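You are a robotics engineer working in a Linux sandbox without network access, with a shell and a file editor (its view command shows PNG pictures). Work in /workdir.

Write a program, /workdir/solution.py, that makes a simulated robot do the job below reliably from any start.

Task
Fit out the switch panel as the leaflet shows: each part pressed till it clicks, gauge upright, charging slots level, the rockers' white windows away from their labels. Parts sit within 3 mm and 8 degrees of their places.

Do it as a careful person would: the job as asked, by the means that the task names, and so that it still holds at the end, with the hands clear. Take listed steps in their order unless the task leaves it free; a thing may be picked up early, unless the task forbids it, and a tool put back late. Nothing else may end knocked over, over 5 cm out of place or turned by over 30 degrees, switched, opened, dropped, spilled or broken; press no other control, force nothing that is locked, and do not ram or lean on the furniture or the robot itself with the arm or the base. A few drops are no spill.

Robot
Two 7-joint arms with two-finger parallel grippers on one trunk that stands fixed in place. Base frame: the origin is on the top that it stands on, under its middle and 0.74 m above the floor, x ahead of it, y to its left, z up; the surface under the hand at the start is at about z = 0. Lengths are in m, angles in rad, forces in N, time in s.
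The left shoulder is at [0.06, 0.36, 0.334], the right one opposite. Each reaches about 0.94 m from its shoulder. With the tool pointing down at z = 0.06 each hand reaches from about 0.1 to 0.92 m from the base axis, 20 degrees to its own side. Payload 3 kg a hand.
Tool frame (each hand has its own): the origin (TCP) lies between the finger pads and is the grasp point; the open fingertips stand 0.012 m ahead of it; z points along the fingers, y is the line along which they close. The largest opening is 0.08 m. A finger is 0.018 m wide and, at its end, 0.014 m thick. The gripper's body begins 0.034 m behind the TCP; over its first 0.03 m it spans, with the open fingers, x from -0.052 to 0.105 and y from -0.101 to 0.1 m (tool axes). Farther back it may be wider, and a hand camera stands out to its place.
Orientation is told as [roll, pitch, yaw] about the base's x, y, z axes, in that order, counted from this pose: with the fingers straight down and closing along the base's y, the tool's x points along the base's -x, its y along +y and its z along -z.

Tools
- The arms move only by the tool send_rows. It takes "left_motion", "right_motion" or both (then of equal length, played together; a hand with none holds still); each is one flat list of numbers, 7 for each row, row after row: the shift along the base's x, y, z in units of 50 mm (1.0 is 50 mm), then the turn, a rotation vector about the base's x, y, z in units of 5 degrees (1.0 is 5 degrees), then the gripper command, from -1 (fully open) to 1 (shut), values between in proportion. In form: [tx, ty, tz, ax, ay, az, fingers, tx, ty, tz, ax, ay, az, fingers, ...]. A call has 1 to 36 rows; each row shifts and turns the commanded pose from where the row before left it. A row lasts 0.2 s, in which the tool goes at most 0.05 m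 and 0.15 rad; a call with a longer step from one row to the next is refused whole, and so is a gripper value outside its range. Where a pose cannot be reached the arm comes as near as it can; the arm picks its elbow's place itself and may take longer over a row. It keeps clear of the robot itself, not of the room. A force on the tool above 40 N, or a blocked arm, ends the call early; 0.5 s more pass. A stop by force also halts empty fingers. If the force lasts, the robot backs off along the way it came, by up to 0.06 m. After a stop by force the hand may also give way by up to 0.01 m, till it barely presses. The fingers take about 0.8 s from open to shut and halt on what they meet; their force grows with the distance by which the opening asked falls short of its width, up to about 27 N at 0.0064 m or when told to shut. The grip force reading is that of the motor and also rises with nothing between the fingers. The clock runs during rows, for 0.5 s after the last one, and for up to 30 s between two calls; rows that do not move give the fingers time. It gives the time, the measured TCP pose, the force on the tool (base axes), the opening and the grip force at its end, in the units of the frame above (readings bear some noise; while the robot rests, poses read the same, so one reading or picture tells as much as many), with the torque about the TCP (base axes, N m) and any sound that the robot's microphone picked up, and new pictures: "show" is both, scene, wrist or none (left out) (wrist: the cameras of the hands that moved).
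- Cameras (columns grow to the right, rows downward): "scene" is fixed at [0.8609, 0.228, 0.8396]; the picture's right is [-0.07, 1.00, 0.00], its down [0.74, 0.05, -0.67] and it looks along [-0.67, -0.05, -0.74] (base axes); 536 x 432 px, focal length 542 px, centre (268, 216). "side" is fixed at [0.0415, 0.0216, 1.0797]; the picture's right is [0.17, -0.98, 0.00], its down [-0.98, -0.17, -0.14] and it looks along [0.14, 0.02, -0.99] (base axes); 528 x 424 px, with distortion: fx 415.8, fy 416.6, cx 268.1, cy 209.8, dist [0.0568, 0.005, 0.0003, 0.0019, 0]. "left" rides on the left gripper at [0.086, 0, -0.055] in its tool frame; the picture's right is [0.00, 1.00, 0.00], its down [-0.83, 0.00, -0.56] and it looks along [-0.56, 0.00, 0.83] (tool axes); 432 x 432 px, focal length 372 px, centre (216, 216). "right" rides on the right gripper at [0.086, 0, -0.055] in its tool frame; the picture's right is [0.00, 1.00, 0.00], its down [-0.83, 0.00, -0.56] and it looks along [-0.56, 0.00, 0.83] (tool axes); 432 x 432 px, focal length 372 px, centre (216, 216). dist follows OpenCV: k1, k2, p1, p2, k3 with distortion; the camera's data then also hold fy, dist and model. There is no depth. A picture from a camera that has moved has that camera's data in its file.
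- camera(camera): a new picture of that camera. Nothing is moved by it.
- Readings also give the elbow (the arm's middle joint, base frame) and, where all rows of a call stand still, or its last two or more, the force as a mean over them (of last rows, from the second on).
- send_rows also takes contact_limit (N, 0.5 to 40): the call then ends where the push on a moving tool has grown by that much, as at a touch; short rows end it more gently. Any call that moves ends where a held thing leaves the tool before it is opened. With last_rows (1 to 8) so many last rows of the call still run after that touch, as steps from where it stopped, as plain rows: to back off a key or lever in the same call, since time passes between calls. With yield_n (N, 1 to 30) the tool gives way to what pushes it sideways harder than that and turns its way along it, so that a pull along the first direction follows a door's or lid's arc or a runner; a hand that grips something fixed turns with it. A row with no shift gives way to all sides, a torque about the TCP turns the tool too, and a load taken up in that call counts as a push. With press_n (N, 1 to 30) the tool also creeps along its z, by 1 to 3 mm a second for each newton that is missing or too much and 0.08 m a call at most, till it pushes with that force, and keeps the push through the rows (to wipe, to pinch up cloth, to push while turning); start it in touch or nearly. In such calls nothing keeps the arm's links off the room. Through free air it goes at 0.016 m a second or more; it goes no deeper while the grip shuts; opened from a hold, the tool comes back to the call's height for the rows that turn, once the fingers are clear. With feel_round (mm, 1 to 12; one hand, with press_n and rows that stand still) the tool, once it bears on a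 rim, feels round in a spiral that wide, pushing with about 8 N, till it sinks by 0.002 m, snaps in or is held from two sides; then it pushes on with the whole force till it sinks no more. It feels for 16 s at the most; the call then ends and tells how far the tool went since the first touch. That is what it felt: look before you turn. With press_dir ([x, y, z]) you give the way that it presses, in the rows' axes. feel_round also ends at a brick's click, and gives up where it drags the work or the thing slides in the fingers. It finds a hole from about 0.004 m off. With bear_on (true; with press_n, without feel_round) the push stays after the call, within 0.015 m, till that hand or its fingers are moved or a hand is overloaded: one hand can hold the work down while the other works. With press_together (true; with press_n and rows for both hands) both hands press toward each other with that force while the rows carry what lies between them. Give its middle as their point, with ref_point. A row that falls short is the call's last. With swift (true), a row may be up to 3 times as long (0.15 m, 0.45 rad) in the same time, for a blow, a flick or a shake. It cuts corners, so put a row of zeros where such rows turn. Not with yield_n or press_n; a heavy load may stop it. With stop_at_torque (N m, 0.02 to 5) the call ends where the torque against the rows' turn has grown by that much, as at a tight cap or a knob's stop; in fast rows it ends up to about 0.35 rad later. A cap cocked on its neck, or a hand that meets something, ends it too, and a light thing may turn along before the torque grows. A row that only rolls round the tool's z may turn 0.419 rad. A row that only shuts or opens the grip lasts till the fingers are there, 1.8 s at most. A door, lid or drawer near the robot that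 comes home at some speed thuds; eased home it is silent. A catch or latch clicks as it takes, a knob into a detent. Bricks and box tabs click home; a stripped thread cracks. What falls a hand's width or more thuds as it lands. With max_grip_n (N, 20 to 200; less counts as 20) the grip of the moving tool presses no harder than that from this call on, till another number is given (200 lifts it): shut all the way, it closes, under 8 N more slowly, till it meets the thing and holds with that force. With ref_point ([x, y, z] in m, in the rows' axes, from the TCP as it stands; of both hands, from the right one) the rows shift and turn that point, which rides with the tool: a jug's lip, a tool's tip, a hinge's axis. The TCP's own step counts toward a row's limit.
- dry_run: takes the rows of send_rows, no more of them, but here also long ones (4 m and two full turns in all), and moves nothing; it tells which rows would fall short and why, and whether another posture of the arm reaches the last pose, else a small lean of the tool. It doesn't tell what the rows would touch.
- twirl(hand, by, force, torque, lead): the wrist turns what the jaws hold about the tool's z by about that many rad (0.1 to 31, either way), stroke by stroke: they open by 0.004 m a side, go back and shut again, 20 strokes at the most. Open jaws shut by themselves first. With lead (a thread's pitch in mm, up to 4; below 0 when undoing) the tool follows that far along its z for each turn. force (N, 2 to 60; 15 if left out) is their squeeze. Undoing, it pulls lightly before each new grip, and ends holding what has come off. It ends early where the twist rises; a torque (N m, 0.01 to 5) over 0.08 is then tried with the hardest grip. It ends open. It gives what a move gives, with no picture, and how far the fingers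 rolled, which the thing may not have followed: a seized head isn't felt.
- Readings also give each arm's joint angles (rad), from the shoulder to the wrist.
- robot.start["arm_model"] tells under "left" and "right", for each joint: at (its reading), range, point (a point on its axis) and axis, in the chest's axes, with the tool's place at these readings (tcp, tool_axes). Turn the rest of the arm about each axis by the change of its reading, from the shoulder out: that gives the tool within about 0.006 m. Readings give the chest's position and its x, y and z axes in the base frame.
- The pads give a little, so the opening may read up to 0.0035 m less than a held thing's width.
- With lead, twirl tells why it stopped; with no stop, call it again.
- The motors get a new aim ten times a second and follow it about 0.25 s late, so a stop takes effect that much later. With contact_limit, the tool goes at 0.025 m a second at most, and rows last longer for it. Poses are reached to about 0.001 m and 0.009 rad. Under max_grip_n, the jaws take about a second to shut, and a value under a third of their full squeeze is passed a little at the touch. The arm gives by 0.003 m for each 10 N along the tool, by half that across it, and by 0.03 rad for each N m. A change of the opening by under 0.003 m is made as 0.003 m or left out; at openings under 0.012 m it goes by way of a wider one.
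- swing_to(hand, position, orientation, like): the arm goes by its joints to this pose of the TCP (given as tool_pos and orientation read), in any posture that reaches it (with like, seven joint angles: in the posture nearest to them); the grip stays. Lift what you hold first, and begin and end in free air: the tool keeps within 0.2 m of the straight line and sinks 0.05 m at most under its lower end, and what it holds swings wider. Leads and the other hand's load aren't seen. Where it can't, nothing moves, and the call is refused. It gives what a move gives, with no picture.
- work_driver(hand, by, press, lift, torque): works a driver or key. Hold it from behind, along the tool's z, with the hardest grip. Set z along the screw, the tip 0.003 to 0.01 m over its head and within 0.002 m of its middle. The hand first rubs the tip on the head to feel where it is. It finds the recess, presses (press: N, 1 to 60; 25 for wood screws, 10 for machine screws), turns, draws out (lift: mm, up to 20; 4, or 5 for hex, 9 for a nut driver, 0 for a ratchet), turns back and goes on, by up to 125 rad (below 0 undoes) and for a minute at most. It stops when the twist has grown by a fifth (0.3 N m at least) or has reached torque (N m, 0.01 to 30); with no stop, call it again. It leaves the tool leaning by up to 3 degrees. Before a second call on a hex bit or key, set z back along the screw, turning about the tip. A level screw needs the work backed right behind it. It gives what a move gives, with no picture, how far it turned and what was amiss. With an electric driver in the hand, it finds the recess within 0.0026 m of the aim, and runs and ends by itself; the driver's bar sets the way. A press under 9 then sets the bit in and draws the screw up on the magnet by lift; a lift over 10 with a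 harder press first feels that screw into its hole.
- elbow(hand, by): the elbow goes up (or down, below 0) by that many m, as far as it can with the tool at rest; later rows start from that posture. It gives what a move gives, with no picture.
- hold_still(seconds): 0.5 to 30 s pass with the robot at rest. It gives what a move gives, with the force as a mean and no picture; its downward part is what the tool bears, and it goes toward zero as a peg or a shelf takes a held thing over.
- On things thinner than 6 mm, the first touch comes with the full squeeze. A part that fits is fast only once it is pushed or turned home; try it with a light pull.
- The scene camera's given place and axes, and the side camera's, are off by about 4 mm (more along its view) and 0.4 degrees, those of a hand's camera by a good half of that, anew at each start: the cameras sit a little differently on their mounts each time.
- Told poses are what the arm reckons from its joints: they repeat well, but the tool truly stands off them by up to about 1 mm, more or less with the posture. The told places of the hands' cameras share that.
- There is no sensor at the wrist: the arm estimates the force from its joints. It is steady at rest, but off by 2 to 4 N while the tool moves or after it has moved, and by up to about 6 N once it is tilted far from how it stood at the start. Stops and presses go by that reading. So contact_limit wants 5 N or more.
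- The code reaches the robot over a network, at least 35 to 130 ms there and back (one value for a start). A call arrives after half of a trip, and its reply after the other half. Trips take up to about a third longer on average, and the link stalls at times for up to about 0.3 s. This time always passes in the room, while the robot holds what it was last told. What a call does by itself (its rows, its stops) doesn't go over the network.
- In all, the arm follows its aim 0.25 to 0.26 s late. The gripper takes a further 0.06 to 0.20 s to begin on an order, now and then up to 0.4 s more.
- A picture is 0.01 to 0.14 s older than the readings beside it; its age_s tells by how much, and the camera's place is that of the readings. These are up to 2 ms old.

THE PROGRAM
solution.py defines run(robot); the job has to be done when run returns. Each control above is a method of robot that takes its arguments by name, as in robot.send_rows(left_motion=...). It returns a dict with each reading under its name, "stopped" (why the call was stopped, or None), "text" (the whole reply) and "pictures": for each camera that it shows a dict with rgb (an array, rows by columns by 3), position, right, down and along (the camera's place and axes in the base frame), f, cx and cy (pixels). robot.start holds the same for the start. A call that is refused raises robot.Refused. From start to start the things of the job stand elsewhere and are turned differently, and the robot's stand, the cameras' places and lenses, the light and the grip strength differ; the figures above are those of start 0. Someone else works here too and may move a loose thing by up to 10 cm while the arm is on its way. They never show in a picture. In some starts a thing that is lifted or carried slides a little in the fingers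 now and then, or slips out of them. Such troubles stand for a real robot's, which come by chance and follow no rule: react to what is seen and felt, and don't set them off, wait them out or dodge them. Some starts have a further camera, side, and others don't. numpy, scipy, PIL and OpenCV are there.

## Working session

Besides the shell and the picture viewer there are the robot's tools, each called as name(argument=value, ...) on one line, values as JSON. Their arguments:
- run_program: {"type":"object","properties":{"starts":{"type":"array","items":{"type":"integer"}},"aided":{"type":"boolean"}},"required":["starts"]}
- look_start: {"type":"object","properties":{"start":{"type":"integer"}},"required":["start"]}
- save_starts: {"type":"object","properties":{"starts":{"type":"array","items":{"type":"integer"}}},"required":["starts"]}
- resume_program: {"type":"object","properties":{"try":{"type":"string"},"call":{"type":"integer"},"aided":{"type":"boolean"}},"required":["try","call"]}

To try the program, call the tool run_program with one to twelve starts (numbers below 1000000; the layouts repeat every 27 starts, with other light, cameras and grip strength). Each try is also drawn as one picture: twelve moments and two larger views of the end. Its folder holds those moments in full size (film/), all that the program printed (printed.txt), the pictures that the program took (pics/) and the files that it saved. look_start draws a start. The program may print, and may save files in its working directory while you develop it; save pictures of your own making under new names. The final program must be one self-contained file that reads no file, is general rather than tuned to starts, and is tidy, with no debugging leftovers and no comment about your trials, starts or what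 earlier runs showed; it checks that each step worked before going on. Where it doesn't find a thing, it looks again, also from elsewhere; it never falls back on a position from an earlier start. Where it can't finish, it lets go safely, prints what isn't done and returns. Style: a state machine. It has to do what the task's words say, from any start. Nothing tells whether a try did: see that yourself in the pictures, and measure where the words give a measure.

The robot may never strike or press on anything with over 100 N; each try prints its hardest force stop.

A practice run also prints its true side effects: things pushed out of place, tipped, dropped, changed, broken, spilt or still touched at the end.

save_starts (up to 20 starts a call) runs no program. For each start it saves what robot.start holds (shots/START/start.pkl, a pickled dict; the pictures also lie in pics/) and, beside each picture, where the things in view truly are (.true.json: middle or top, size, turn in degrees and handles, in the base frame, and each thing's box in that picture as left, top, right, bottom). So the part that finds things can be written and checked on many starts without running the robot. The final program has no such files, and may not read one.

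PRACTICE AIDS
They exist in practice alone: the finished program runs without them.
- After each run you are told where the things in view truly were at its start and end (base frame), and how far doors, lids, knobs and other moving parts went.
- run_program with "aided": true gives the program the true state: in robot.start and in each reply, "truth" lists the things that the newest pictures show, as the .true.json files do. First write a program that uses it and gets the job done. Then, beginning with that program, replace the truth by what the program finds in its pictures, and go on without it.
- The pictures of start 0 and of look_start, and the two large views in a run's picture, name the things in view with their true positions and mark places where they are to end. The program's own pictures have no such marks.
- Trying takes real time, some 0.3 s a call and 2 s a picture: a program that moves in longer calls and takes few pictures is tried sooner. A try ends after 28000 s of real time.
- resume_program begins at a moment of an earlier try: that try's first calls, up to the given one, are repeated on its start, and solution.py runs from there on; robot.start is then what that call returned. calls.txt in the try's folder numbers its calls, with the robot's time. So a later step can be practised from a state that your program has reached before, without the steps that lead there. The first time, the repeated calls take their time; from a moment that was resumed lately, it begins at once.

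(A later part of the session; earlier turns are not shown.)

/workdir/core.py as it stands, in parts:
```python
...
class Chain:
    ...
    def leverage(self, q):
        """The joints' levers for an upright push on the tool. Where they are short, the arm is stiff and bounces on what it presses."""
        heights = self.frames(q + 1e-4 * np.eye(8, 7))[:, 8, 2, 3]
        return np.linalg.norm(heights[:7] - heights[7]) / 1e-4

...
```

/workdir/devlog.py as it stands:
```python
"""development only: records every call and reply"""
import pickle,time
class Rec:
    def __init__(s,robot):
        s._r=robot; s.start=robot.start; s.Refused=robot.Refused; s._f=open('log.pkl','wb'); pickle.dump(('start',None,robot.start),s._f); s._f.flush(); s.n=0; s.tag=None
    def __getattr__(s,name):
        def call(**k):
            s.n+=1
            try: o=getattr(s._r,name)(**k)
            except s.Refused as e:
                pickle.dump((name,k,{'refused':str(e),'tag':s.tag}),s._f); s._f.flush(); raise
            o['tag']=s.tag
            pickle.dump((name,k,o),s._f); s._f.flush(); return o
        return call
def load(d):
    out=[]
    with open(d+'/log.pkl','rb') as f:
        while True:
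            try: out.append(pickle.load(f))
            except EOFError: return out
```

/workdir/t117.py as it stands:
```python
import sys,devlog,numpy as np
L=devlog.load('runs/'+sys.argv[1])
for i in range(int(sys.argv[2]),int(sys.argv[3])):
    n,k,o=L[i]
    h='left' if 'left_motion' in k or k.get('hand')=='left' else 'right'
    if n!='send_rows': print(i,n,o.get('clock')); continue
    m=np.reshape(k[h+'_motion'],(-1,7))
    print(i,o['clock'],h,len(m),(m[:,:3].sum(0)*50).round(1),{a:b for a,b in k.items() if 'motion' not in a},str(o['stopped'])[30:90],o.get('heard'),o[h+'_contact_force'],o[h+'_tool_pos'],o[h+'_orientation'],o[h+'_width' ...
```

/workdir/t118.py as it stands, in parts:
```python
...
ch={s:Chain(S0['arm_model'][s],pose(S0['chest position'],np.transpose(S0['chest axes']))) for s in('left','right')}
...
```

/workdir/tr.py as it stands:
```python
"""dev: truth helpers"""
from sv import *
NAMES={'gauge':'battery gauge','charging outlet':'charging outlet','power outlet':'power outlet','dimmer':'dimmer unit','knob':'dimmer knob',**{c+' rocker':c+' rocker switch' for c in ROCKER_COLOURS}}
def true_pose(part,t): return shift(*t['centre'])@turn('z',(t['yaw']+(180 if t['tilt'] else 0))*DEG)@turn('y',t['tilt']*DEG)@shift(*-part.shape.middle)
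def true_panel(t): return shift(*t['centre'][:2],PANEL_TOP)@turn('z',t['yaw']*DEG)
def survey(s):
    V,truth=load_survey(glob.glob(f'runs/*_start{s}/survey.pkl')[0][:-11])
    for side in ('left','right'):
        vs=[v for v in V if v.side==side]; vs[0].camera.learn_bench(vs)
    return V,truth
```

run_program(starts=[200,204,300,301,303], aided=true)

```text
start 200: the program ran to its end; ended at 1228 s after 755 calls; force stops 0; side effects: none; picture: runs/051_start200/film.png
truly, at the start (base frame, m): switch panel middle [0.213, 0.045, 0.026], turned 177.0 degrees; battery gauge middle [0.233, -0.136, 0.02], turned 2.0 degrees; charging outlet middle [0.27, -0.208, 0.021], turned -66.0 degrees; power outlet middle [0.364, -0.192, 0.015], turned -79.0 degrees; dimmer unit middle [0.35, -0.12, 0.016], turned 31.0 degrees; dimmer knob middle [0.099, -0.079, 0.01], turned -44.0 degrees; yellow rocker switch middle [0.309, 0.224, 0.012], turned -135.0 degrees; blue rocker switch middle [0.396, -0.007, 0.012], turned -149.0 degrees; green rocker switch middle [0.177, 0.221, 0.012], turned -83.0 degrees; red rocker switch middle [0.254, 0.339, 0.012], turned 85.0 degrees; leaflet middle [0.549, 0.035, 0.133], turned -90.0 degrees; red hose tail middle [0.331, 0.49, 0.031], turned -90.0 degrees; strainer bowl middle [0.25, 0.405, 0.028], turned -90.0 degrees; yellow hose tail middle [0.277, 0.49, 0.031], turned -90.0 degrees; hose tail holder middle [0.25, 0.49, 0.01], turned -90.0 degrees; blue hose tail middle [0.223, 0.49, 0.031], turned -90.0 degrees
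truly, at the end (base frame, m): switch panel middle [0.215, 0.044, 0.026], turned 177.0 degrees; battery gauge middle [0.299, 0.004, 0.043], turned 177.0 degrees; charging outlet middle [0.228, 0.008, 0.042], turned 176.0 degrees; power outlet middle [0.173, 0.011, 0.042], turned 177.0 degrees; dimmer unit middle [0.117, 0.014, 0.051], turned 177.0 degrees; dimmer knob middle [0.117, 0.014, 0.07], turned -9.0 degrees; yellow rocker switch middle [0.301, 0.068, 0.046], turned 176.0 degrees; blue rocker switch middle [0.245, 0.071, 0.046], turned 177.0 degrees; green rocker switch middle [0.189, 0.074, 0.046], turned 177.0 degrees; red rocker switch middle [0.133, 0.077, 0.046], turned 176.0 degrees
The gauge has clicked, 0.1 mm and 0.5 degrees from its place.
The charging outlet has clicked, 1.7 mm and 0.4 degrees from its place.
The power outlet has clicked, 1.9 mm and 0.1 degrees from its place.
The dimmer has clicked, 0.9 mm and 0.3 degrees from its place.
The knob has clicked, 1.0 mm and 0.0 degrees from its place.
Setback: the red rocker is not where it was.
The red rocker has clicked, 1.7 mm and 1.1 degrees from its place.
The green rocker has clicked, 0.5 mm and 0.9 degrees from its place.
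The blue rocker has clicked, 1.0 mm and 0.9 degrees from its place.
The yellow rocker has clicked, 0.7 mm and 1.1 degrees from its place.
All parts are fitted and have clicked.

start 204: the program ran to its end; ended at 1082 s after 672 calls; force stops 0; side effects: none; picture: runs/051_start204/film.png
truly, at the start (base frame, m): switch panel middle [0.204, -0.018, 0.026], turned 177.0 degrees; battery gauge middle [0.147, -0.232, 0.02], turned -4.0 degrees; charging outlet middle [0.324, -0.159, 0.021], turned -15.0 degrees; power outlet middle [0.41, -0.219, 0.015], turned 64.0 degrees; dimmer unit middle [0.239, -0.308, 0.016], turned -78.0 degrees; dimmer knob middle [0.433, -0.097, 0.01], turned -170.0 degrees; yellow rocker switch middle [0.267, 0.163, 0.012], turned 157.0 degrees; blue rocker switch middle [0.109, 0.198, 0.012], turned -75.0 degrees; green rocker switch middle [0.117, 0.121, 0.012], turned 68.0 degrees; red rocker switch middle [0.313, 0.277, 0.012], turned 97.0 degrees; leaflet middle [0.591, -0.003, 0.133], turned -89.0 degrees; rack upright middle [0.267, -0.378, 0.058], turned -90.0 degrees; rack back board middle [0.39, -0.495, 0.049], turned -90.0 degrees; rack upright middle [0.267, -0.43, 0.058], turned -90.0 degrees; back board holder middle [0.39, -0.495, 0.012], turned -90.0 degrees; rack upright middle [0.267, -0.482, 0.058], turned -90.0 degrees
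truly, at the end (base frame, m): switch panel middle [0.208, -0.018, 0.026], turned 177.0 degrees; battery gauge middle [0.292, -0.059, 0.043], turned 176.0 degrees; charging outlet middle [0.221, -0.055, 0.042], turned 176.0 degrees; power outlet middle [0.166, -0.052, 0.042], turned -137.0 degrees; dimmer unit middle [0.11, -0.049, 0.051], turned 177.0 degrees; dimmer knob middle [0.11, -0.049, 0.07], turned 119.0 degrees; yellow rocker switch middle [0.294, 0.005, 0.046], turned 177.0 degrees; blue rocker switch middle [0.238, 0.008, 0.046], turned 177.0 degrees; green rocker switch middle [0.182, 0.011, 0.046], turned 177.0 degrees; red rocker switch middle [0.126, 0.015, 0.046], turned 177.0 degrees
The gauge has clicked, 0.2 mm and 0.7 degrees from its place.
The charging outlet has clicked, 1.9 mm and 0.8 degrees from its place.
The power outlet has clicked, 1.5 mm and 0.3 degrees from its place.
The dimmer has clicked, 0.3 mm and 0.8 degrees from its place.
The knob has clicked, 0.8 mm and 0.2 degrees from its place.
The red rocker has clicked, 0.6 mm and 1.2 degrees from its place.
The green rocker has clicked, 2.4 mm and 1.2 degrees from its place.
The blue rocker has clicked, 1.1 mm and 1.3 degrees from its place.
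The yellow rocker has clicked, 0.9 mm and 0.1 degrees from its place.
All parts are fitted and have clicked.

start 300: the program ran to its end; ended at 1476 s after 828 calls; force stops 0; side effects: none; picture: runs/051_start300/film.png
truly, at the start (base frame, m): switch panel middle [0.278, -0.324, 0.026], turned -90.0 degrees; battery gauge middle [0.121, -0.497, 0.02], turned -25.0 degrees; charging outlet middle [0.16, -0.235, 0.021], turned 139.0 degrees; power outlet middle [0.427, -0.36, 0.015], turned 79.0 degrees; dimmer unit middle [0.159, -0.599, 0.016], turned -175.0 degrees; dimmer knob middle [0.426, -0.612, 0.01], turned -84.0 degrees; yellow rocker switch middle [0.433, -0.276, 0.012], turned 149.0 degrees; blue rocker switch middle [0.131, -0.123, 0.012], turned -162.0 degrees; green rocker switch middle [0.284, -0.085, 0.012], turned -103.0 degrees; red rocker switch middle [0.352, -0.507, 0.012], turned 126.0 degrees; leaflet middle [0.599, -0.315, 0.133], turned -90.0 degrees; rack upright middle [0.267, -0.678, 0.058], turned -90.0 degrees; red hose tail middle [0.381, 0.14, 0.031], turned -90.0 degrees; strainer bowl middle [0.3, 0.055, 0.028], turned -90.0 degrees; yellow hose tail middle [0.327, 0.14, 0.031], turned -90.0 degrees; rack upright middle [0.267, -0.73, 0.058], turned -90.0 degrees
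truly, at the end (base frame, m): switch panel middle [0.279, -0.324, 0.026], turned -90.0 degrees; battery gauge middle [0.314, -0.238, 0.043], turned -89.0 degrees; charging outlet middle [0.315, -0.309, 0.042], turned -90.0 degrees; power outlet middle [0.315, -0.364, 0.042], turned -120.0 degrees; dimmer unit middle [0.315, -0.42, 0.051], turned 90.0 degrees; dimmer knob middle [0.315, -0.42, 0.07], turned -131.0 degrees; yellow rocker switch middle [0.25, -0.24, 0.046], turned -90.0 degrees; blue rocker switch middle [0.251, -0.296, 0.046], turned -90.0 degrees; green rocker switch middle [0.251, -0.352, 0.046], turned -90.0 degrees; red rocker switch middle [0.251, -0.408, 0.046], turned -90.0 degrees; rack upright middle [0.267, -0.73, 0.058], turned -90.0 degrees; rack upright middle [0.267, -0.782, 0.058], turned -90.0 degrees
The gauge has clicked, 0.1 mm and 0.9 degrees from its place.
The charging outlet has clicked, 1.5 mm and 0.4 degrees from its place.
The power outlet has clicked, 0.9 mm and 0.3 degrees from its place.
The dimmer has clicked, 1.3 mm and 0.5 degrees from its place.
The knob has clicked, 0.5 mm and 0.4 degrees from its place.
The red rocker has clicked, 0.4 mm and 2.8 degrees from its place.
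The green rocker has clicked, 0.5 mm and 0.7 degrees from its place.
Setback: the left arm cannot follow the planned way.
Setback: the left arm cannot follow the planned way.
Setback: the left arm cannot follow the planned way.
Setback: the left arm cannot follow the planned way.
Setback: the left arm cannot follow the planned way.
Setback: the left arm cannot follow the planned way.
Setback: the left arm cannot follow the planned way.
Setback: the left arm cannot follow the planned way.
Setback: the left arm cannot follow the planned way.
Setback: the left arm cannot follow the planned way.
Setback: the left arm cannot follow the planned way.
Setback: the left arm cannot follow the planned way.
The blue rocker has clicked, 0.5 mm and 0.8 degrees from its place.
Setback: the yellow rocker has to be handed over another way.
The yellow rocker has clicked, 0.8 mm and 0.9 degrees from its place.
All parts are fitted and have clicked.

start 301: the program ran to its end; ended at 1438 s after 898 calls; force stops 0; side effects: none; picture: runs/051_start301/film.png
truly, at the start (base frame, m): switch panel middle [0.279, 0.173, 0.026], turned -88.0 degrees; battery gauge middle [0.428, 0.181, 0.02], turned 93.0 degrees; charging outlet middle [0.181, -0.026, 0.021], turned -15.0 degrees; power outlet middle [0.266, -0.03, 0.015], turned -180.0 degrees; dimmer unit middle [0.448, 0.069, 0.016], turned 158.0 degrees; dimmer knob middle [0.335, -0.124, 0.01], turned -138.0 degrees; yellow rocker switch middle [0.418, 0.275, 0.012], turned 45.0 degrees; blue rocker switch middle [0.088, 0.196, 0.012], turned 59.0 degrees; green rocker switch middle [0.088, 0.125, 0.012], turned 12.0 degrees; red rocker switch middle [0.351, 0.374, 0.012], turned 63.0 degrees; leaflet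 middle [0.599, 0.185, 0.133], turned -90.0 degrees; red hose tail middle [0.381, 0.64, 0.031], turned -90.0 degrees; strainer bowl middle [0.3, 0.555, 0.028], turned -90.0 degrees; yellow hose tail middle [0.327, 0.64, 0.031], turned -90.0 degrees; blue hose tail middle [0.273, 0.64, 0.031], turned -90.0 degrees; hose tail holder middle [0.3, 0.64, 0.01], turned -90.0 degrees
truly, at the end (base frame, m): switch panel middle [0.281, 0.174, 0.026], turned -88.0 degrees; battery gauge middle [0.314, 0.261, 0.043], turned -88.0 degrees; charging outlet middle [0.316, 0.19, 0.042], turned -89.0 degrees; power outlet middle [0.318, 0.135, 0.042], turned 104.0 degrees; dimmer unit middle [0.319, 0.079, 0.051], turned -88.0 degrees; dimmer knob middle [0.319, 0.079, 0.07], turned 126.0 degrees; yellow rocker switch middle [0.25, 0.258, 0.046], turned -88.0 degrees; blue rocker switch middle [0.252, 0.202, 0.046], turned -88.0 degrees; green rocker switch middle [0.253, 0.146, 0.046], turned -88.0 degrees; red rocker switch middle [0.255, 0.09, 0.046], turned -88.0 degrees
The gauge has clicked, 0.3 mm and 0.5 degrees from its place.
The charging outlet has clicked, 0.3 mm and 0.8 degrees from its place.
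The power outlet has clicked, 1.3 mm and 0.7 degrees from its place.
The dimmer has clicked, 0.7 mm and 0.2 degrees from its place.
The knob has clicked, 0.5 mm and 0.3 degrees from its place.
The red rocker has clicked, 0.2 mm and 0.4 degrees from its place.
Setback: no clear route for the right arm.
Setback: the left arm fell short.
The green rocker has clicked, 0.6 mm and 1.1 degrees from its place.
Setback: the blue rocker slipped out of the right hand.
The blue rocker has clicked, 0.3 mm and 0.4 degrees from its place.
Setback: the yellow rocker slipped out of the right hand.
The yellow rocker has clicked, 0.4 mm and 0.1 degrees from its place.
All parts are fitted and have clicked.

start 303: the program ran to its end; ended at 1238 s after 766 calls; force stops 0; side effects: none; picture: runs/051_start303/film.png
truly, at the start (base frame, m): switch panel middle [0.27, -0.015, 0.026], turned -90.0 degrees; battery gauge middle [0.272, -0.255, 0.02], turned 107.0 degrees; charging outlet middle [0.142, 0.069, 0.021], turned -22.0 degrees; power outlet middle [0.428, -0.054, 0.015], turned 26.0 degrees; dimmer unit middle [0.197, -0.281, 0.016], turned -67.0 degrees; dimmer knob middle [0.396, -0.266, 0.01], turned -89.0 degrees; yellow rocker switch middle [0.21, 0.252, 0.012], turned 166.0 degrees; blue rocker switch middle [0.374, -0.198, 0.012], turned -147.0 degrees; green rocker switch middle [0.203, 0.182, 0.012], turned -88.0 degrees; red rocker switch middle [0.386, 0.014, 0.012], turned -10.0 degrees; strainer bowl middle [0.3, 0.355, 0.028], turned -90.0 degrees; leaflet middle [0.593, 0.027, 0.133], turned -89.0 degrees; heat gun switch middle [0.867, -0.124, 0.219], turned to -24.0 degrees (shut -24.0, open 24.0); strainer screen middle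 [0.22, 0.355, 0.026], turned -90.0 degrees; bench rag middle [0.9, -0.258, 0.162], its own corners [[0.999, -0.288, 0.161], [0.999, -0.288, 0.163], [0.803, -0.286, 0.163], [0.801, -0.286, 0.161]], 66% lying open; heat gun middle [0.892, -0.057, 0.193], turned 82.0 degrees
truly, at the end (base frame, m): switch panel middle [0.271, -0.014, 0.026], turned -90.0 degrees; battery gauge middle [0.307, 0.072, 0.043], turned -90.0 degrees; charging outlet middle [0.307, 0.001, 0.042], turned -91.0 degrees; power outlet middle [0.307, -0.054, 0.042], turned -115.0 degrees; dimmer unit middle [0.306, -0.11, 0.051], turned -90.0 degrees; dimmer knob middle [0.306, -0.11, 0.07], turned -38.0 degrees; yellow rocker switch middle [0.243, 0.07, 0.046], turned -90.0 degrees; blue rocker switch middle [0.243, 0.014, 0.046], turned -90.0 degrees; green rocker switch middle [0.243, -0.042, 0.046], turned -90.0 degrees; red rocker switch middle [0.242, -0.098, 0.046], turned -90.0 degrees
truly, parts that move: heat gun switch turns from -24 (shut) to 24 (open) degrees: -24 at the start, -24 to -24 on the way, -24 at the end
Setback: the gauge is not in sight.
The gauge has clicked, 0.3 mm and 0.1 degrees from its place.
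The charging outlet has clicked, 1.3 mm and 0.4 degrees from its place.
The power outlet has clicked, 1.3 mm and 0.4 degrees from its place.
The dimmer has clicked, 0.5 mm and 0.9 degrees from its place.
The knob has clicked, 0.4 mm and 0.3 degrees from its place.
The red rocker has clicked, 0.6 mm and 0.5 degrees from its place.
The green rocker has clicked, 0.8 mm and 0.2 degrees from its place.
The blue rocker has clicked, 1.0 mm and 0.8 degrees from its place.
The yellow rocker has clicked, 0.3 mm and 0.3 degrees from its place.
All parts are fitted and have clicked.
```

```bash
cd /workdir && export OPENBLAS_NUM_THREADS=1 && cat > t123.py <<'E'
import sys,glob,devlog,numpy as np
from t118 import *
for d in sorted(glob.glob(sys.argv[1])):
    L=devlog.load(d); out=[]
    for n,k,o in L:
        if n=='send_rows' and 'last_rows' in k:
            h='left' if 'left_motion' in k else 'right'
            out.append(f"{ch[h].leverage(np.array(o[h+'_joint angles'])):.2f}"+('*' if o.get('heard') else '')+(f"[{k['contact_limit']}]" if k['contact_limit']>30 else ''))
    print(d[5:],' '.join(out))
E
python t123.py 'runs/051*'; grep -n -B3 -A2 "cannot follow" runs/051_start300/trace.txt | grep -v fit | head -30; python - <<'E'
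import devlog
L=devlog.load('runs/051_start300'); c=0
for i,(n,k,o) in enumerate(L):
    if n=='dry_run' and 'fall short' in o.get('text',''):
        c+=1
        if c in(1,5,12): print(i,o['text'][:420].replace('\n',' | '))
E
grep -B6 -A6 "no clear route" runs/051_start301/trace.txt | grep -v fit;  grep -B4 -A5 "fell short" runs/051_start301/trace.txt | grep -v fit
```

```text
051_start200 0.53 0.53* 0.49 0.49* 0.48 0.48* 0.46* 0.49 0.49* 0.45* 0.55 0.55* 0.51* 0.47*
051_start204 0.58 0.58* 0.52* 0.52 0.52* 0.50* 0.49* 0.48* 0.50* 0.49* 0.48*
051_start300 0.76 0.76 0.76*[37] 0.76 0.77* 0.82 0.83* 0.90 0.90* 0.88 0.88* 0.82* 0.77* 0.79 0.79* 0.75 0.74*
051_start301 0.77 0.77* 0.72 0.72* 0.42* 0.42* 0.46* 0.53* 0.65 0.65* 0.71 0.71* 0.76*
051_start303 0.46 0.46* 0.45 0.45* 0.53* 0.57* 0.65 0.65* 0.57* 0.54* 0.42 0.42* 0.45 0.45*
234-603 t=1123/1287 decide [blue rocker]
235-603 t=1123/1287 carry_to_seat [blue rocker] left head 7.0
236:   !! the left arm cannot follow the planned way
237-611 t=1140/1303 recover [blue rocker]
238-611 t=1140/1303 decide [blue rocker]
239-611 t=1140/1303 carry_to_seat [blue rocker] left head 20.6
240:   !! the left arm cannot follow the planned way
241-612 t=1140/1304 recover [blue rocker]
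242-612 t=1140/1304 decide [blue rocker]
243-612 t=1140/1304 carry_to_seat [blue rocker] left head 35.6
244:   !! the left arm cannot follow the planned way
245-613 t=1140/1305 recover [blue rocker]
246-613 t=1140/1305 decide [blue rocker]
247-613 t=1140/1305 carry_to_seat [blue rocker] left head 50.6
248:   !! the left arm cannot follow the planned way
249-614 t=1140/1305 recover [blue rocker]
250-614 t=1140/1305 decide [blue rocker]
251-614 t=1140/1305 carry_to_seat [blue rocker] left head 65.6
252:   !! the left arm cannot follow the planned way
253-615 t=1140/1306 recover [blue rocker]
254-615 t=1140/1306 decide [blue rocker]
255-615 t=1140/1306 carry_to_seat [blue rocker] left head 80.6
256:   !! the left arm cannot follow the planned way
257-616 t=1140/1307 recover [blue rocker]
258-616 t=1140/1307 decide [blue rocker]
259-616 t=1140/1307 carry_to_seat [blue rocker] left head 95.6
260:   !! the left arm cannot follow the planned way
261-617 t=1140/1307 recover [blue rocker]
262-617 t=1140/1307 decide [blue rocker]
263-617 t=1140/1308 carry_to_seat [blue rocker] left head 110.6
611 left hand would fall short: row 8, 9 (row 8: the arm would meet the robot's body; short by 0.017 m and 0.0 rad; another posture of the arm reaches the last pose)
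615 left hand would fall short: row 8, 9 (row 8: the arm would meet the robot's body; short by 0.017 m and 0.0 rad; another posture of the arm reaches the last pose)
622 left hand would fall short: row 8, 9 (row 8: the arm would meet the robot's body; short by 0.017 m and 0.0 rad; another posture of the arm reaches the last pose)
381 t=605/717 approach [green rocker] right rough 1.4
389 t=625/728 inspect [green rocker]
390 t=625/732 pick [green rocker] right rough 1.1
396 t=636/738 decide [green rocker]
396 t=636/738 lay_down [green rocker]
   !! no clear route for the right arm
397 t=641/748 recover [green rocker]
397 t=641/748 decide [green rocker]
397 t=641/748 lay_down [green rocker]
410 t=661/769 choose [green rocker]
410 t=661/773 approach [green rocker] right body 15.9
415 t=672/778 inspect [green rocker]
463 t=734/844 lower [green rocker]
483 t=772/875 align [green rocker]
   !! the left arm fell short
485 t=775/880 recover [green rocker]
486 t=776/881 decide [green rocker]
486 t=776/881 carry_to_seat [green rocker] left head 7.0
489 t=780/884 sight [green rocker]
```

```bash
cd /workdir && export OPENBLAS_NUM_THREADS=1 && python t117.py 051_start301 456 487 | cut -c1-230 | sed 's/the force on the tool changed by as much as was asked; the/CL/'; awk '/^45[0-9] .*sight/,/^52[0-9] /' runs/051_start301/trace.txt | cut -c1-170 | head -50
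```

```text
456 swing_to 729.6
457 dry_run None
458 730.8 left 3 [  0.   0. -30.] {}  None [-1.7, -1.9, 2.8] [0.2523, 0.1435, 0.1319] [0.005, -0.309, -1.546] 0.0356
459 camera None
460 dry_run None
461 733.5 left 2 [ -0.3   5.2 -15.4] {}  None [1.2, -2.1, 0.9] [0.2522, 0.1492, 0.1172] [0.0, -0.379, -1.536] 0.0356
462 734.5 left 1 [  0.   0. -10.] {'contact_limit': 10}  None [-1.0, -2.7, 1.6] [0.2522, 0.1495, 0.1063] [-0.002, -0.377, -1.536] 0.0356
463 camera None
464 740.6 left 20 [  0.   0. -29.] {'contact_limit': 8}  None [0.5, -4.8, 2.0] [0.2522, 0.1487, 0.0995] [0.002, -0.382, -1.539] 0.0356
465 741.4 left 1 [0. 0. 0.] {'contact_limit': 8}  None [0.3, -4.8, 2.0] [0.2522, 0.1487, 0.0995] [0.002, -0.382, -1.539] 0.0356
466 742.3 left 2 [ 0.  0. 29.] {}  None [-0.2, -2.4, -0.7] [0.2524, 0.1495, 0.1266] [0.0, -0.377, -1.536] 0.0356
467 743.1 left 1 [ 0.1 -1.8  0. ] {}  None [0.8, -2.8, 0.7] [0.2522, 0.1479, 0.1269] [0.0, -0.377, -1.536] 0.0356
468 747.7 left 20 [  0.   0. -29.] {'contact_limit': 8}  None [0.4, -2.0, 2.7] [0.2528, 0.1479, 0.0995] [0.0, -0.377, -1.536] 0.0356
469 748.4 left 1 [0. 0. 0.] {'contact_limit': 8}  None [0.3, -1.9, 2.7] [0.2528, 0.1479, 0.0995] [0.0, -0.377, -1.536] 0.0356
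470 749.5 left 2 [ 0.  0. 29.] {}  None [-1.3, -2.6, -0.4] [0.2524, 0.1474, 0.1287] [0.0, -0.377, -1.536] 0.0356
471 750.2 left 1 [-0.1  3.6  0. ] {}  None [-0.8, -2.8, 1.4] [0.2518, 0.1507, 0.1285] [0.0, -0.378, -1.536] 0.0356
472 755.1 left 20 [  0.   0. -29.] {'contact_limit': 8}  CL  None [1.5, -1.4, 0.6] [0.2526, 0.1511, 0.1013] [0.0, -0.377, -1.536] 0.0356
473 756.1 left 16 [ -0.5   0.  -23.5] {'contact_limit': 8} CL c None [1.0, -0.7, 1.3] [0.2528, 0.1511, 0.1014] [0.0, -0.377, -1.536] 0.0356
474 756.8 left 1 [0.  0.  5.4] {}  None [0.7, -2.1, 1.0] [0.2519, 0.151, 0.1066] [0.0, -0.377, -1.536] 0.0356
475 757.6 left 1 [ 0.8 -1.7  0. ] {}  None [0.6, -2.1, 0.1] [0.2528, 0.1491, 0.1068] [-0.005, -0.384, -1.534] 0.0356
476 759.8 left 20 [  0.   0. -29.] {'contact_limit': 8} CL c None [0.7, -1.1, 0.2] [0.2528, 0.1487, 0.0991] [-0.005, -0.388, -1.538] 0.0356
477 763.3 left 15 [  0.8   0.7 -21.3] {'contact_limit': 8}  None [0.1, -4.3, 2.8] [0.2534, 0.1493, 0.0946] [-0.004, -0.389, -1.539] 0.0356
478 764.1 left 1 [0. 0. 0.] {'contact_limit': 8}  None [0.0, -4.1, 2.8] [0.2534, 0.1493, 0.0946] [-0.004, -0.389, -1.539] 0.0356
479 765.0 left 2 [ 0.  0. 29.] {}  None [0.9, -2.8, 0.0] [0.254, 0.1496, 0.1227] [-0.002, -0.384, -1.539] 0.0356
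480 765.8 left 1 [-3.  -0.1  0. ] {}  None [1.5, -2.4, -0.5] [0.251, 0.1498, 0.1234] [-0.002, -0.385, -1.539] 0.0356
481 770.4 left 20 [  0.   0. -29.] {'contact_limit': 8}  None [0.5, -2.2, 2.4] [0.2515, 0.1495, 0.1011] [0.0, -0.384, -1.539] 0.0356
482 771.1 left 1 [0. 0. 0.] {'contact_limit': 8}  None [0.5, -2.3, 2.4] [0.2515, 0.1495, 0.1011] [0.0, -0.384, -1.539] 0.0356
483 772.2 left 2 [ 0.  0. 29.] {}  None [-1.7, -2.0, 0.3] [0.251, 0.1498, 0.1296] [-0.002, -0.386, -1.54] 0.0356
484 camera None
485 774.9 left 3 [  1.8   0.1 -22.6] {}  None [1.0, -2.3, 1.0] [0.2527, 0.1498, 0.1064] [0.003, -0.377, -1.534] 0.0356
486 776.3 left 4 [-0.7 -1.2 59.9] {}  None [-0.4, -1.3, -1.0] [0.2522, 0.1481, 0.1673] [-0.002, -0.385, -1.541] 0.0356
458 t=731/833 sight [green rocker]
      fit green  m 0.81 moved [-2.4 -1.   5.4] [0.  3.9 0.1] truth-err [-1.5 -0.6  0. ] tilt 4/3 yaw -89/-88.0
      fit panel m 1.00 moved [-0.3 -1.2  0.2] [-0.  -0.   0.2] truth-err [-0.7  0.3 -0.2] tilt 0/0 yaw -88/-88.0
462 t=734/840 align [green rocker]
      fit green  m 0.81 moved [-0.7 -0.3  0.4] [-0.2 -0.2 -0.4] truth-err [-0.8 -1.6 -0.5] tilt 0/1 yaw -88/-88.0
      fit panel m 0.97 moved [-0.1  0.1  0.8] [-0.1  0.2 -0. ] truth-err [-0.6  0.4  0.4] tilt 0/0 yaw -88/-88.0
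463 t=734/844 lower [green rocker]
483 t=772/875 align [green rocker]
      fit green  m 0.86 moved [ 0.4  0.2 -0.2] [0.4 0.4 0.2] truth-err [-1.1 -0.9 -0.2] tilt 0/1 yaw -88/-88.0
      fit panel m 0.99 moved [-0.7  0.5  0.6] [-0.1  0.1  0.1] truth-err [-1.2  0.1  0.1] tilt 0/0 yaw -88/-88.0
   !! the left arm fell short
485 t=775/880 recover [green rocker]
486 t=776/881 decide [green rocker]
486 t=776/881 carry_to_seat [green rocker] left head 7.0
489 t=780/884 sight [green rocker]
      fit green  m 0.86 moved [0.2 0.3 0.3] [ 0.1 -0.2  0.1] truth-err [-1.3 -1.3  0.3] tilt 0/1 yaw -88/-88.0
      fit panel m 1.00 moved [0.2 0.3 0.4] [0. 0. 0.] truth-err [-0.8 -0.1 -0.1] tilt 0/0 yaw -88/-88.0
493 t=783/888 align [green rocker]
      fit green  m 0.87 moved [-0.2 -0.3 -0.3] [-0.2 -0.   0. ] truth-err [-0.3 -1.6  0.3] tilt 0/1 yaw -88/-88.0
      fit panel m 0.97 moved [-0.3  0.2  0.8] [-0.1  0.2 -0. ] truth-err [-0.7  0.3  0.4] tilt 0/0 yaw -88/-88.0
494 t=783/891 lower [green rocker]
495 t=789/896 release [green rocker]
497 t=792/898 check [green rocker]
      fit panel m 0.95 moved [-0.5 -0.2  0.8] [-0.   0.2 -0.1] truth-err [-0.8  0.7  0.4] tilt 0/0 yaw -88/-88.0
      fit green  m 0.75 moved [0.9 0.1 0.6] [ 0.1  1.3 -0.1] truth-err [-0.8  0.  -0.4] tilt 2/0 yaw -88/-89.0
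499 t=794/901 choose [green rocker]
499 t=794/901 approach [green rocker] right None 0.0
510 t=812/911 check [green rocker]
      fit panel m 0.99 moved [0.3 1.2 1.1] [ 0.1  0.1 -0. ] truth-err [0.4 0.4 0.7] tilt 0/0 yaw -88/-88.0
      fit green  m 0.77 moved [-0.2  0.1  0.8] [ 0.4 -1.  -0.4] truth-err [0.4 0.7 0. ] tilt 1/0 yaw -89/-89.0
511 t=812/914 press [green rocker]
519 t=830/926 check [green rocker]
      fit panel m 0.98 moved [-0.2 -0.1  0.9] [0.  0.1 0. ] truth-err [0.3 0.6 0.5] tilt 0/0 yaw -88/-88.0
      fit green  m 0.75 moved [-0.4 -0.  -0.4] [ 0.5 -1.  -0.2] truth-err [ 0.2  0.1 -0.3] tilt 1/0 yaw -89/-88.0
521 t=833/929 choose [green rocker]
```

```bash
cd /workdir && export OPENBLAS_NUM_THREADS=1 && awk 'NR<=70' runs/051_start303/trace.txt | grep -E "gauge|t=|!!" | cut -c1-170 | head -30; cat src/h_bench.py
```

```text
0 t=0/0 raise_hands [gauge]
2 t=3/2 survey [gauge]
66 t=92/181 choose [gauge]
   !! the gauge is not in sight
66 t=92/181 recover [gauge]
66 t=92/181 choose [gauge]
66 t=92/181 survey [gauge]
128 t=210/314 choose [gauge]
128 t=210/315 approach [gauge] left head 1.5
137 t=258/341 inspect [gauge]
      fit gauge m 0.81 moved [-0.4  1.7  0.3] [ 0.  -0.   1.2] truth-err [-0.7 -0.3 -0. ] tilt 0/0 yaw -0/107.0
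138 t=258/343 pick [gauge] left head 2.3
144 t=267/350 decide [gauge]
144 t=267/350 carry_to_seat [gauge] left head 1.1
162 t=286/370 sight [gauge]
      fit gauge m 0.99 moved [-1.8  0.4  3.5] [0.  0.6 0.3] truth-err [-1.2 -0.6 -0. ] tilt 0/1 yaw -90/-93.0
166 t=289/377 align [gauge]
      fit gauge m 0.98 moved [ 0.3 -0.1 -0. ] [ 0.1  0.1 -0. ] truth-err [-1.2 -0.9  0.5] tilt 0/0 yaw -90/-90.0
167 t=289/380 lower [gauge]
168 t=296/386 release [gauge]
170 t=298/388 check [gauge]
      fit gauge m 0.81 moved [0.1 0.1 1. ] [ 0.  -0.1 -0. ] truth-err [-0.3 -0.5  0.5] tilt 0/0 yaw -90/-90.0
171 t=298/390 press [gauge]
179 t=316/403 check [gauge]
      fit gauge m 0.80 moved [ 0.3 -0.  -0.2] [ 0.  -0.1  0.1] truth-err [-0.5 -0.7  0.2] tilt 0/0 yaw -90/-90.0
181 t=318/406 choose [gauge]
181 t=318/408 approach [charging outlet] right head 1.2
191 t=337/420 inspect [charging outlet]
192 t=337/421 pick [charging outlet] right head 1.2
198 t=345/427 decide [charging outlet]
class Bench:
    """What is known about the bench: the panel, its parts and the heights of everything else."""

    def __init__(self):
        self.panel, self.parts = None, leaflet_parts()
        self.roof = np.full(MAP_SHAPE, UNSEEN, np.float32)
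        self.once_free = np.zeros(MAP_SHAPE, bool)  # where nothing but the parts can be
        self.doubts = []  # parts and places at which a closer look did not find them

    @property
    def seated(self):
        return [part for part in self.parts if part.seated]

    def placed(self, without=None):
        """Shapes and poses of the panel, the seated parts and the resting ones."""
        if self.panel is None:
            return []
        return [(PANEL, self.panel)] + [(part.shape, self.panel @ part.seat if part.seated else part.pose)
                                        for part in self.parts if part is not without and (part.seated or part.pose is not None)]

    def relief(self, without=None):
        return Relief(self.roof, [POST_FOOT.cloud] + [carry(T, shape.cloud) for shape, T in self.placed(without)])

    def near(self, place, without, radius=0.13):
        """Solids and poses of the things that may hide what is at a place."""
        return [(shape.solids[:1] if shape is PANEL else shape.solids, T) for shape, T in self.placed(without)
                if np.linalg.norm(T[:2, 3] - place[:2]) < radius + shape.radius]

    def study(self, views, held):
        """Learn everything anew from a survey's views."""
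        self.find_panel(views)
        roof = carve(views, past_tape=False)
        loose = [part for part in self.parts if not part.seated and part not in held]
        for part in loose:
            part.pose = None
        for part in sorted(loose, key=lambda part: -PAINTS.index(part.paint)):
            self.find_part(part, views, roof)
        roof = carve(views, past_tape=True)
        for shape, T in self.placed():
            corners = carry(T, shape.corners)
            footprint = np.zeros(MAP_SHAPE, np.float32)
            cv2.fillConvexPoly(footprint, cv2.convexHull(np.column_stack(cells(corners)[::-1]).astype(np.int32)), 1)
            top = corners[:, 2].max()
            for cells_round, height in (1, 1), (3, top + 0.03), (7, 0.022), (10 if shape is PANEL else 0, 0.03):
                roof[roof < widen(footprint, cells_round) * height] = 0
        self.once_free |= widen(roof, 2) == 0
        for centre, radius in ROBOT_FEET:
            roof[np.linalg.norm(cell_points()[..., :2] - centre, axis=2) < radius] = 0
        roof[cell_points()[..., 0] < BENCH_BACK] = 0
        self.roof = np.maximum(roof, widen(roof * (roof > 0.17), 4))

    def find_panel(self, views):
        headings = np.arange(0, 360, 3) * DEG if self.panel is None else heading(self.panel) + np.arange(-60, 61, 3) * DEG
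        cameras = list({view.camera: None for view in views if self.panel is None})
        panel, match = calibrate(spot_panel(views, headings), views, self.seated, cameras)
        if match < 0.55:
            raise Missing("the panel was not found")
        if self.panel is None:
            for colour, column in zip(read_labels(panel, views), ROCKER_COLUMNS):
                next(part for part in self.parts if part.paint == colour).seat = shift(column * MM, ROCKER_ROW * MM)
        self.panel = panel

    def find_part(self, part, views, roof):
        """Search the likeliest places on the bench first, then the panel's top, then leaning poses, then less likely places.

        A poorer match will do at a place that has been free before, and after searches in vain.
        """
        x, y, _ = np.moveaxis(abs(carry(inverse(self.panel), cell_points())), 2, 0)
        on_panel, remote = (x < 0.13) & (y < 0.075), np.maximum(np.hypot(x, y) - 0.3, 0)
        if part.last_place is not None:
            remote = np.minimum(remote + 0.2, np.maximum(np.linalg.norm((cell_points() - part.last_place)[..., :2], axis=2) - 0.1, 0))
        handicap = 0.25 * remote - 0.12 * (self.once_free & ~(on_panel & (part.paint == "black")))
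        known, seat = [carry(T, shape.corners) for shape, T in self.placed()], self.panel @ part.seat
        score = patches(part.paint, views, known, 0) + 0.5 * stand_out(np.float32(roof > 0.012), 3, 10)
        low, by_bare_bench = roof < 0.12, widen(np.uint8(roof == 0), 8) > 0
        places = likely_places(score, (widen(roof, 3) > 0) & (low | by_bare_bench) & ~on_panel, 2.4 * handicap + 0.15 * ~low, 0)

        def searches():
            on_bench = candidates(part, places[:12], views, self.panel)
            yield on_bench, False
            on_top = likely_places(patches(part.paint, views, known[1:], PANEL_TOP), on_panel, 0, PANEL_TOP)
            on_top = [(seat, views_of(seat[:3, 3], views, self.panel, 4))] + candidates(part, on_top[:12], views, self.panel)
            yield on_top, False
            if part.last_place is not None:
                yield [(leaning(part, T, shown), shown) for T, shown in on_bench[:3] + on_top[:4] if shown], True
            for first in 12, 24, 36:
                yield candidates(part, places[first:first + 12], views, self.panel), False

        best = 0.42 - 0.04 * min(part.searches_in_vain, 3)
        for options, leans in searches():
            for T, shown in options:
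                T, match = settle(part, T, shown, 4)
                if match > 0.35 and part.last_place is not None:
                    T, match = settle(part, T, views_of(T[:3, 3] - [0, 0, 0.015], views, self.panel, 9), 2)
                middle = carry(T, part.shape.middle)
                match = match * min(1, 0.45 + 0.2 * len(shown)) - 0.1 * self.doubts_about(part, T) - handicap[cells(middle)] - 0.08 * leans
                if match > best and not self.taken(middle, part):
                    best, part.pose, part.leans, part.marks_read = match, T, leans, False
            if best > 0.58 + 0.12 * self.once_free.any():
                break
        part.searches_in_vain += part.pose is None
        if part.pose is not None:
            part.pose = turned_by_marks(part, part.pose, views_of(part.pose[:3, 3] - [0, 0, 0.02], views, self.panel, 8))

    def find_again(self, part, place, views):
        """Find a part that has just been let go at a place; it may have toppled."""
        places = [place, *(place + 0.035 * turn("z", np.arange(0, 360, 60) * DEG)[:, :3, 0])]
        likeliest = sorted((guess for near in places for guess in guesses(part, near, views)), key=lambda guess: -guess[0])[:8]
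        T, match = max((settle(part, T, views, 6) for _, T in likeliest), key=lambda option: option[1])
        part.last_place, part.leans, part.marks_read = place, False, False
        part.pose = turned_by_marks(part, T, views) if match > 0.36 else None

    def doubt(self, part):
        """Give up where the part was thought to be."""
        part.last_place, part.pose = part.pose[:3, 3], None
        self.doubts.append((part, part.last_place))

    def doubts_about(self, part, T):
        return sum(doubted is part and np.linalg.norm(place - T[:3, 3]) < 0.02 for doubted, place in self.doubts)

    def taken(self, place, part):
        return any(np.linalg.norm(carry(T, shape.middle) - place) < 0.018 for shape, T in self.placed(part)[1:])


def turned_by_marks(part, T, views):
    """The part's pose T, turned to agree with the marks on its face, or with its bore, where the views show them."""
    if views and not part.has_stem:
        T = right_end_up(part, T, views)
    angle = read_marks(part, [(view, T) for view in views]) if part.marks else 0
    part.marks_read |= angle is not None
    return T @ turn("z", angle or 0)
```

```bash
cd /workdir && export OPENBLAS_NUM_THREADS=1 && cat src/g_find.py | sed -n 1,175p
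```

```text
# ================================================================================ finding things

MOUNT_SIGMAS = [2 * MM, 2 * MM, 3 * MM, 4e-3, 4e-3, 4e-3]  # how far a hand's camera may sit from where it is told


def mean_on_map(views, image_of, height):
    """The mean over the views of an image's values at the map's cells."""
    total = sum(view.on_map(image_of(view) * view.unblocked, height) for view in views)
    return total / np.maximum(sum(view.on_map(view.unblocked, height) for view in views), 1)


def carve(views, past_tape):
    """Upper bounds for the heights on the bench: a line of sight to bare bench passes through free air.

    Sight lines to the yellow tape on the bench can count as well, at the risk of losing a yellow thing that lies on it.
    """
    yellow = mean_on_map(views, lambda view: view.paint("yellow"), 0)
    tape = widen(cv2.morphologyEx(np.uint8(widen(yellow, 1) > 0.25), cv2.MORPH_OPEN, np.ones((25, 1))), 1) * past_tape
    flat = {view: view.bare_bench | 255 * (cv2.warpPerspective(tape, view.homography(0), view.size.tolist()) & (widen(view.paint("yellow"), 3) > 0.5))
            for view in views}
    roof = np.full(MAP_SHAPE, UNSEEN, np.float32)
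    for height in np.r_[np.arange(0.26, 0.12, -0.014), np.arange(0.12, 0.005, -0.006)]:
        roof[np.max([view.on_map(flat[view], height) for view in views], 0) > 127] = height
    roof[roof < np.where(widen(yellow, 2) > 0.5, 28 * MM, 13 * MM)] = 0
    return roof


def slid(T, about, x):
    """T slid on the bench by x[0] and x[1] and turned by x[2] about the upright line through a point."""
    return shift(*about) @ shift(x[0], x[1]) @ turn("z", x[2]) @ shift(*-about) @ T


def spot_panel(views, headings):
    """A rough pose of the panel, by matching its pattern of wood and holes."""
    wood = mean_on_map(views, lambda view: view.paint("wood"), PANEL_TOP)
    dark = mean_on_map(views, lambda view: view.paint("black"), PANEL_TOP)
    points, paints, _ = PANEL.face(np.array([0, 0, 10.0]))
    holes, top = paints == PAINTS.index("black"), paints == PAINTS.index("wood")
    weights = holes / holes.sum() - top / top.sum(), top / top.sum()
    best = []
    for angle in headings:
        places = tuple(np.round(carry(turn("z", angle), points)[:, :2] / CELL).astype(int).T + 52)
        score = 0
        for image, weight in zip((dark, wood), weights):
            kernel = np.zeros((105, 105), np.float32)
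            np.add.at(kernel, places, weight)
            score = score + cv2.filter2D(image, -1, kernel, borderType=cv2.BORDER_CONSTANT)
        best.append((score.max(), angle, np.unravel_index(score.argmax(), MAP_SHAPE)))
    _, angle, cell = max(best)
    return shift(*cell_points(PANEL_TOP)[cell]) @ turn("z", angle)


def rough_mount(views):
    """How the camera of these views sits on its hand, as far as the fingertips in them tell."""
    fingers = [Sighting(view, Fingertips(), lambda x, view=view: inverse(view.told @ nudge(x)) @ view.tool) for view in views]
    starts = itertools.product(np.arange(-6, 7, 3) * MM, np.arange(-6, 7, 3) * MM, [-3 * MM, 3 * MM])
    return max((refine(fingers, MOUNT_SIGMAS, (8, 5, 3, 2, 1.5), [*start, 0, 0, 0]) for start in starts), key=lambda fit: fit[1].sum())[0]


def calibrate(panel, views, covers, cameras):
    """Fit the panel's pose, and how the given cameras sit on their hands, to views of the panel and the fingertips."""
    def eye(view, x):
        return view.told @ nudge(x[3 + 6 * cameras.index(view.camera):]) if view.camera in cameras else view.pose

    def hidden(view, points):
        return view.blocks(points) | view.screen([(part.shape.solids, panel @ part.seat) for part in covers])(points)

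    panels = [Sighting(view, PANEL, lambda x, view=view: inverse(eye(view, x)) @ slid(panel, panel[:3, 3], x), functools.partial(hidden, view))
              for view in views if view.shows(view.project(carry(panel, PANEL.corners))).mean() > 0.4]
    fingers = [Sighting(view, Fingertips(), lambda x, view=view: inverse(eye(view, x)) @ view.tool) for view in views[::3] if view.camera in cameras]
    sigmas = [5 * MM, 5 * MM, 0.05] + MOUNT_SIGMAS * len(cameras)
    x = np.concatenate([np.zeros(3)] + [rough_mount([s.view for s in fingers if s.view.camera is camera]) for camera in cameras])
    x, shares = refine(panels + fingers, sigmas, (12, 9, 7, 5, 4, 3, 2, 2, 1.5), x)
    for index, camera in enumerate(cameras):
        camera.mount = nudge(x[3 + 6 * index:])
    return slid(panel, panel[:3, 3], x), np.median(shares[:len(panels)]) if panels else 0


def read_labels(panel, views):
    """The rockers' colours in the order of the panel's columns."""
    patch = np.array(list(itertools.product(range(-20, 21, 2), range(-6, 7, 2), [0])))
    agreement = np.zeros((4, 4))
    for (row, x), view in itertools.product(enumerate(ROCKER_COLUMNS), views):
        uv = view.project(carry(panel, (patch + (x, LABEL_ROW, 0)) * MM))
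        agreement[row] += [(sample(view.paint(colour), uv) * view.shows(uv)).mean() for colour in ROCKER_COLOURS]
    return [ROCKER_COLOURS[index] for index in linear_sum_assignment(-agreement)[1]]


def stand_out(image, size, surroundings):
    return cv2.GaussianBlur(image, (0, 0), size) - cv2.GaussianBlur(image, (0, 0), surroundings)


def patches(paint, views, known, level):
    """How much patches of a paint stand out a little above a level, the known clouds aside."""
    images = {view: view.paint(paint) * (1 - widen(view.silhouette(known), 2)) for view in views}
    return np.max([stand_out(mean_on_map(views, images.get, level + height), 2, 9) for height in np.array([10, 20, 30, 40]) * MM], 0)


def likely_places(score, allowed, handicap, level):
    """The allowed places at which a score peaks, the likeliest first."""
    peaks = (score == widen(score, 5)) & (score > 0.04) & allowed
    return cell_points(level)[peaks][np.argsort((handicap - score)[peaks])]


def views_of(place, views, panel, count):
    """The nearest views that show a place with nothing in the way."""
    probes = place + MM * np.array([[0, 0, 15], [20, 0, 15], [-20, 0, 15], [0, 20, 15], [0, -20, 15]])
    found = [view for view in views if view.shows(view.project(probes), 8).all()
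             and not view.blocks(carry(inverse(view.pose), probes)).any()
             and not PANEL.solids[0].hides(carry(inverse(panel), probes), carry(inverse(panel), view.pose[:3, 3]))[0]]
    return sorted(found, key=lambda view: np.sum((view.pose[:3, 3] - place) ** 2 * [3, 3, 1]))[:count]


def likeness(shape, T, view, offsets=np.zeros((1, 3))):
    """For a shape at T, shifted by each offset: how well its paints agree with a view, and how well its edges."""
    C = inverse(view.pose) @ T
    (points, paints, areas), (edges, directions) = shape.aspect(inverse(C)[:3, 3])
    middle, strides = carry(T, shape.middle), np.array([1, view.size[0]])
    moves = (view.project(middle + offsets) - view.project(middle)).round().astype(int) @ strides
    face, outline, ahead = (view.pixels(carry(C, places)) for places in (points, edges, edges + MM * directions))
    agreements = view.paints.take(moves[:, None] + face.round().astype(int) @ strides + paints * view.size.prod(), mode="clip")
    grain = view.grain.take(moves[:, None] + outline.round().astype(int) @ strides, mode="clip")
    weights, shown = areas * (paints >= 0) * view.shows(face) + 1e-12, view.shows(outline)
    return ((agreements * weights).sum(1) / weights.sum() / 100,
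            (grain * shown * (unit(ahead - outline) @ [1, -1j]) ** 2).real.sum(1) / max(shown.sum(), 20))


def has_its_colour(part, T, views):
    """Whether the views show a coloured part's colour where it should be, as far as they can tell."""
    agreement = area = 12 * MM ** 2
    for view in views if part.paint in HUES else ():
        points, paints, areas = part.shape.face((inverse(T) @ view.pose)[:3, 3])
        uv = view.project(carry(T, points))
        areas = areas * (paints == PAINTS.index(part.paint)) * view.shows(uv) * ~view.blocks(carry(inverse(view.pose) @ T, points))
        agreement, area = agreement + areas @ sample(view.paint(part.paint), uv), area + areas.sum()
    return agreement > 0.3 * area


def guesses(part, place, views):
    """For each way of resting, the pose near a place that looks the most like the views."""
    offsets = MM * np.array(list(itertools.product(range(-21, 22, 3), range(-21, 22, 3), [0])))
    for rest in part.rests:
        options = []
        for angle in (0,) if part.round and abs(rest[2, 2]) > 0.99 else range(0, 360, 15):
            T = shift(*place) @ turn("z", angle * DEG) @ rest
            scores = np.mean([np.prod(likeness(part.shape, T, view, offsets), 0) for view in views], 0)
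            options.append((scores.max(), shift(*offsets[scores.argmax()]) @ T))
        yield max(options, key=lambda option: option[0])


def settle(part, T, views, reach):
    """Fit a resting part's place and heading to the views' edges; gives the pose and how well it matches."""
    if not views:
        return T, 0
    middle = carry(T, part.shape.middle)
    sightings = [Sighting(view, part.shape, lambda x, view=view: inverse(view.pose) @ slid(T, middle, x), view.blocks) for view in views]
    x, shares = refine(sightings, [4 * MM, 4 * MM, 0.25], reach * np.array([1, 1, 0.7, 0.5, 0.5]).clip(1.5 / reach))
    T = slid(T, middle, x)
    matches = np.sort(shares * [likeness(part.shape, T, view)[0][0] for view in views])
    return T, matches[len(matches) // 3:].mean() * has_its_colour(part, T, views)


def candidates(part, places, views, panel):
    """The likeliest resting poses of the part at these places, each with the views that show it."""
    options = []
    for place in places:
        shown = views_of(place, views, panel, 4)
        if shown:
            options += [(score, T, shown) for score, T in guesses(part, place, shown)]
    return [option[1:] for option in sorted(options, key=lambda option: -option[0])[:8]]


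def leaning(part, T, views):
    """The pose near T that fits the views if the part leans on something or dips into a hole."""
    for tilt in 0.35, 0.12:
```

```bash
cd /workdir && export OPENBLAS_NUM_THREADS=1 && cat st.py | head -40; cat t114.py | head -30
```

```text
from tr import *
import sys,time,devlog,glob
np.set_printoptions(linewidth=200,suppress=True,precision=3)
def state(run,n):
    f=sorted(glob.glob(f'runs/{run}/st/{n:04d}_*.pkl') if isinstance(n,int) else [f'runs/{run}/st/{n}.pkl']); return pickle.load(open(f[0],'rb'))[0]
def reliefpic(b,m,f='v/a.png',R=90):
    r=b.relief().heights; im=cv2.applyColorMap((np.minimum(cv2.dilate(r,np.ones((2,2))),0.15)/0.15*255).astype(np.uint8),cv2.COLORMAP_TURBO)
    i,j=cells(m); im=cv2.resize(im[max(i-R,0):i+R,j-R:j+R][::-1,::-1],None,fx=3,fy=3,interpolation=cv2.INTER_NEAREST); cv2.imwrite(f,im); return im
def views_in(run,a,b,job):
    L=devlog.load('runs/'+run); st={}; V=[]; arms={x.side:x for x in job.arms}; truth={}
    for i,(name,k,o) in enumerate(L[:b+1]):
        st.update(o)
        if name=='camera' and i>=a:
            job.link.readings.update(st); arm=arms[k['camera']]
            V.append(View(o['pictures'][arm.side],arm.camera,arm.opening,np.vstack([arm.balls(hand=False),arm.other.balls()]))); V[-1].n=i
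            for t in o.get('truth') or []: truth[t['name']]=t
    return V,truth
from st import *
job=state('039_start62','0938_choose'); p=job.part
V,truth=views_in('039_start62',849,938,job)
job.bench.doubts=[]; p.last_place=job.bench.parts[7].last_place
job.bench.study(V,[None,None])
print(p.name,p.pose[:3,3],np.degrees(np.arccos(p.pose[2,2])),heading(p.pose)/DEG,p.leans,job.snags and [(T[:3,3],a) for T,a in job.snags])
pickle.dump(job,open('v/job62.pkl','wb'))
m=carry(p.pose,p.shape.middle)
im=reliefpic(job.bench,m,R=70)
print(truth['blue rocker switch'])
best=sorted(V,key=lambda v:np.linalg.norm(v.pose[:3,3]-m))[:3]
from devrun import overlay
ims=[cv2.resize(overlay(v,p.shape,[p.pose]),(600,600)) for v in best]
cv2.imwrite('v/a.png',np.vstack([np.hstack([cv2.resize(im,(600,600)),ims[0]]),np.hstack(ims[1:])]))
```

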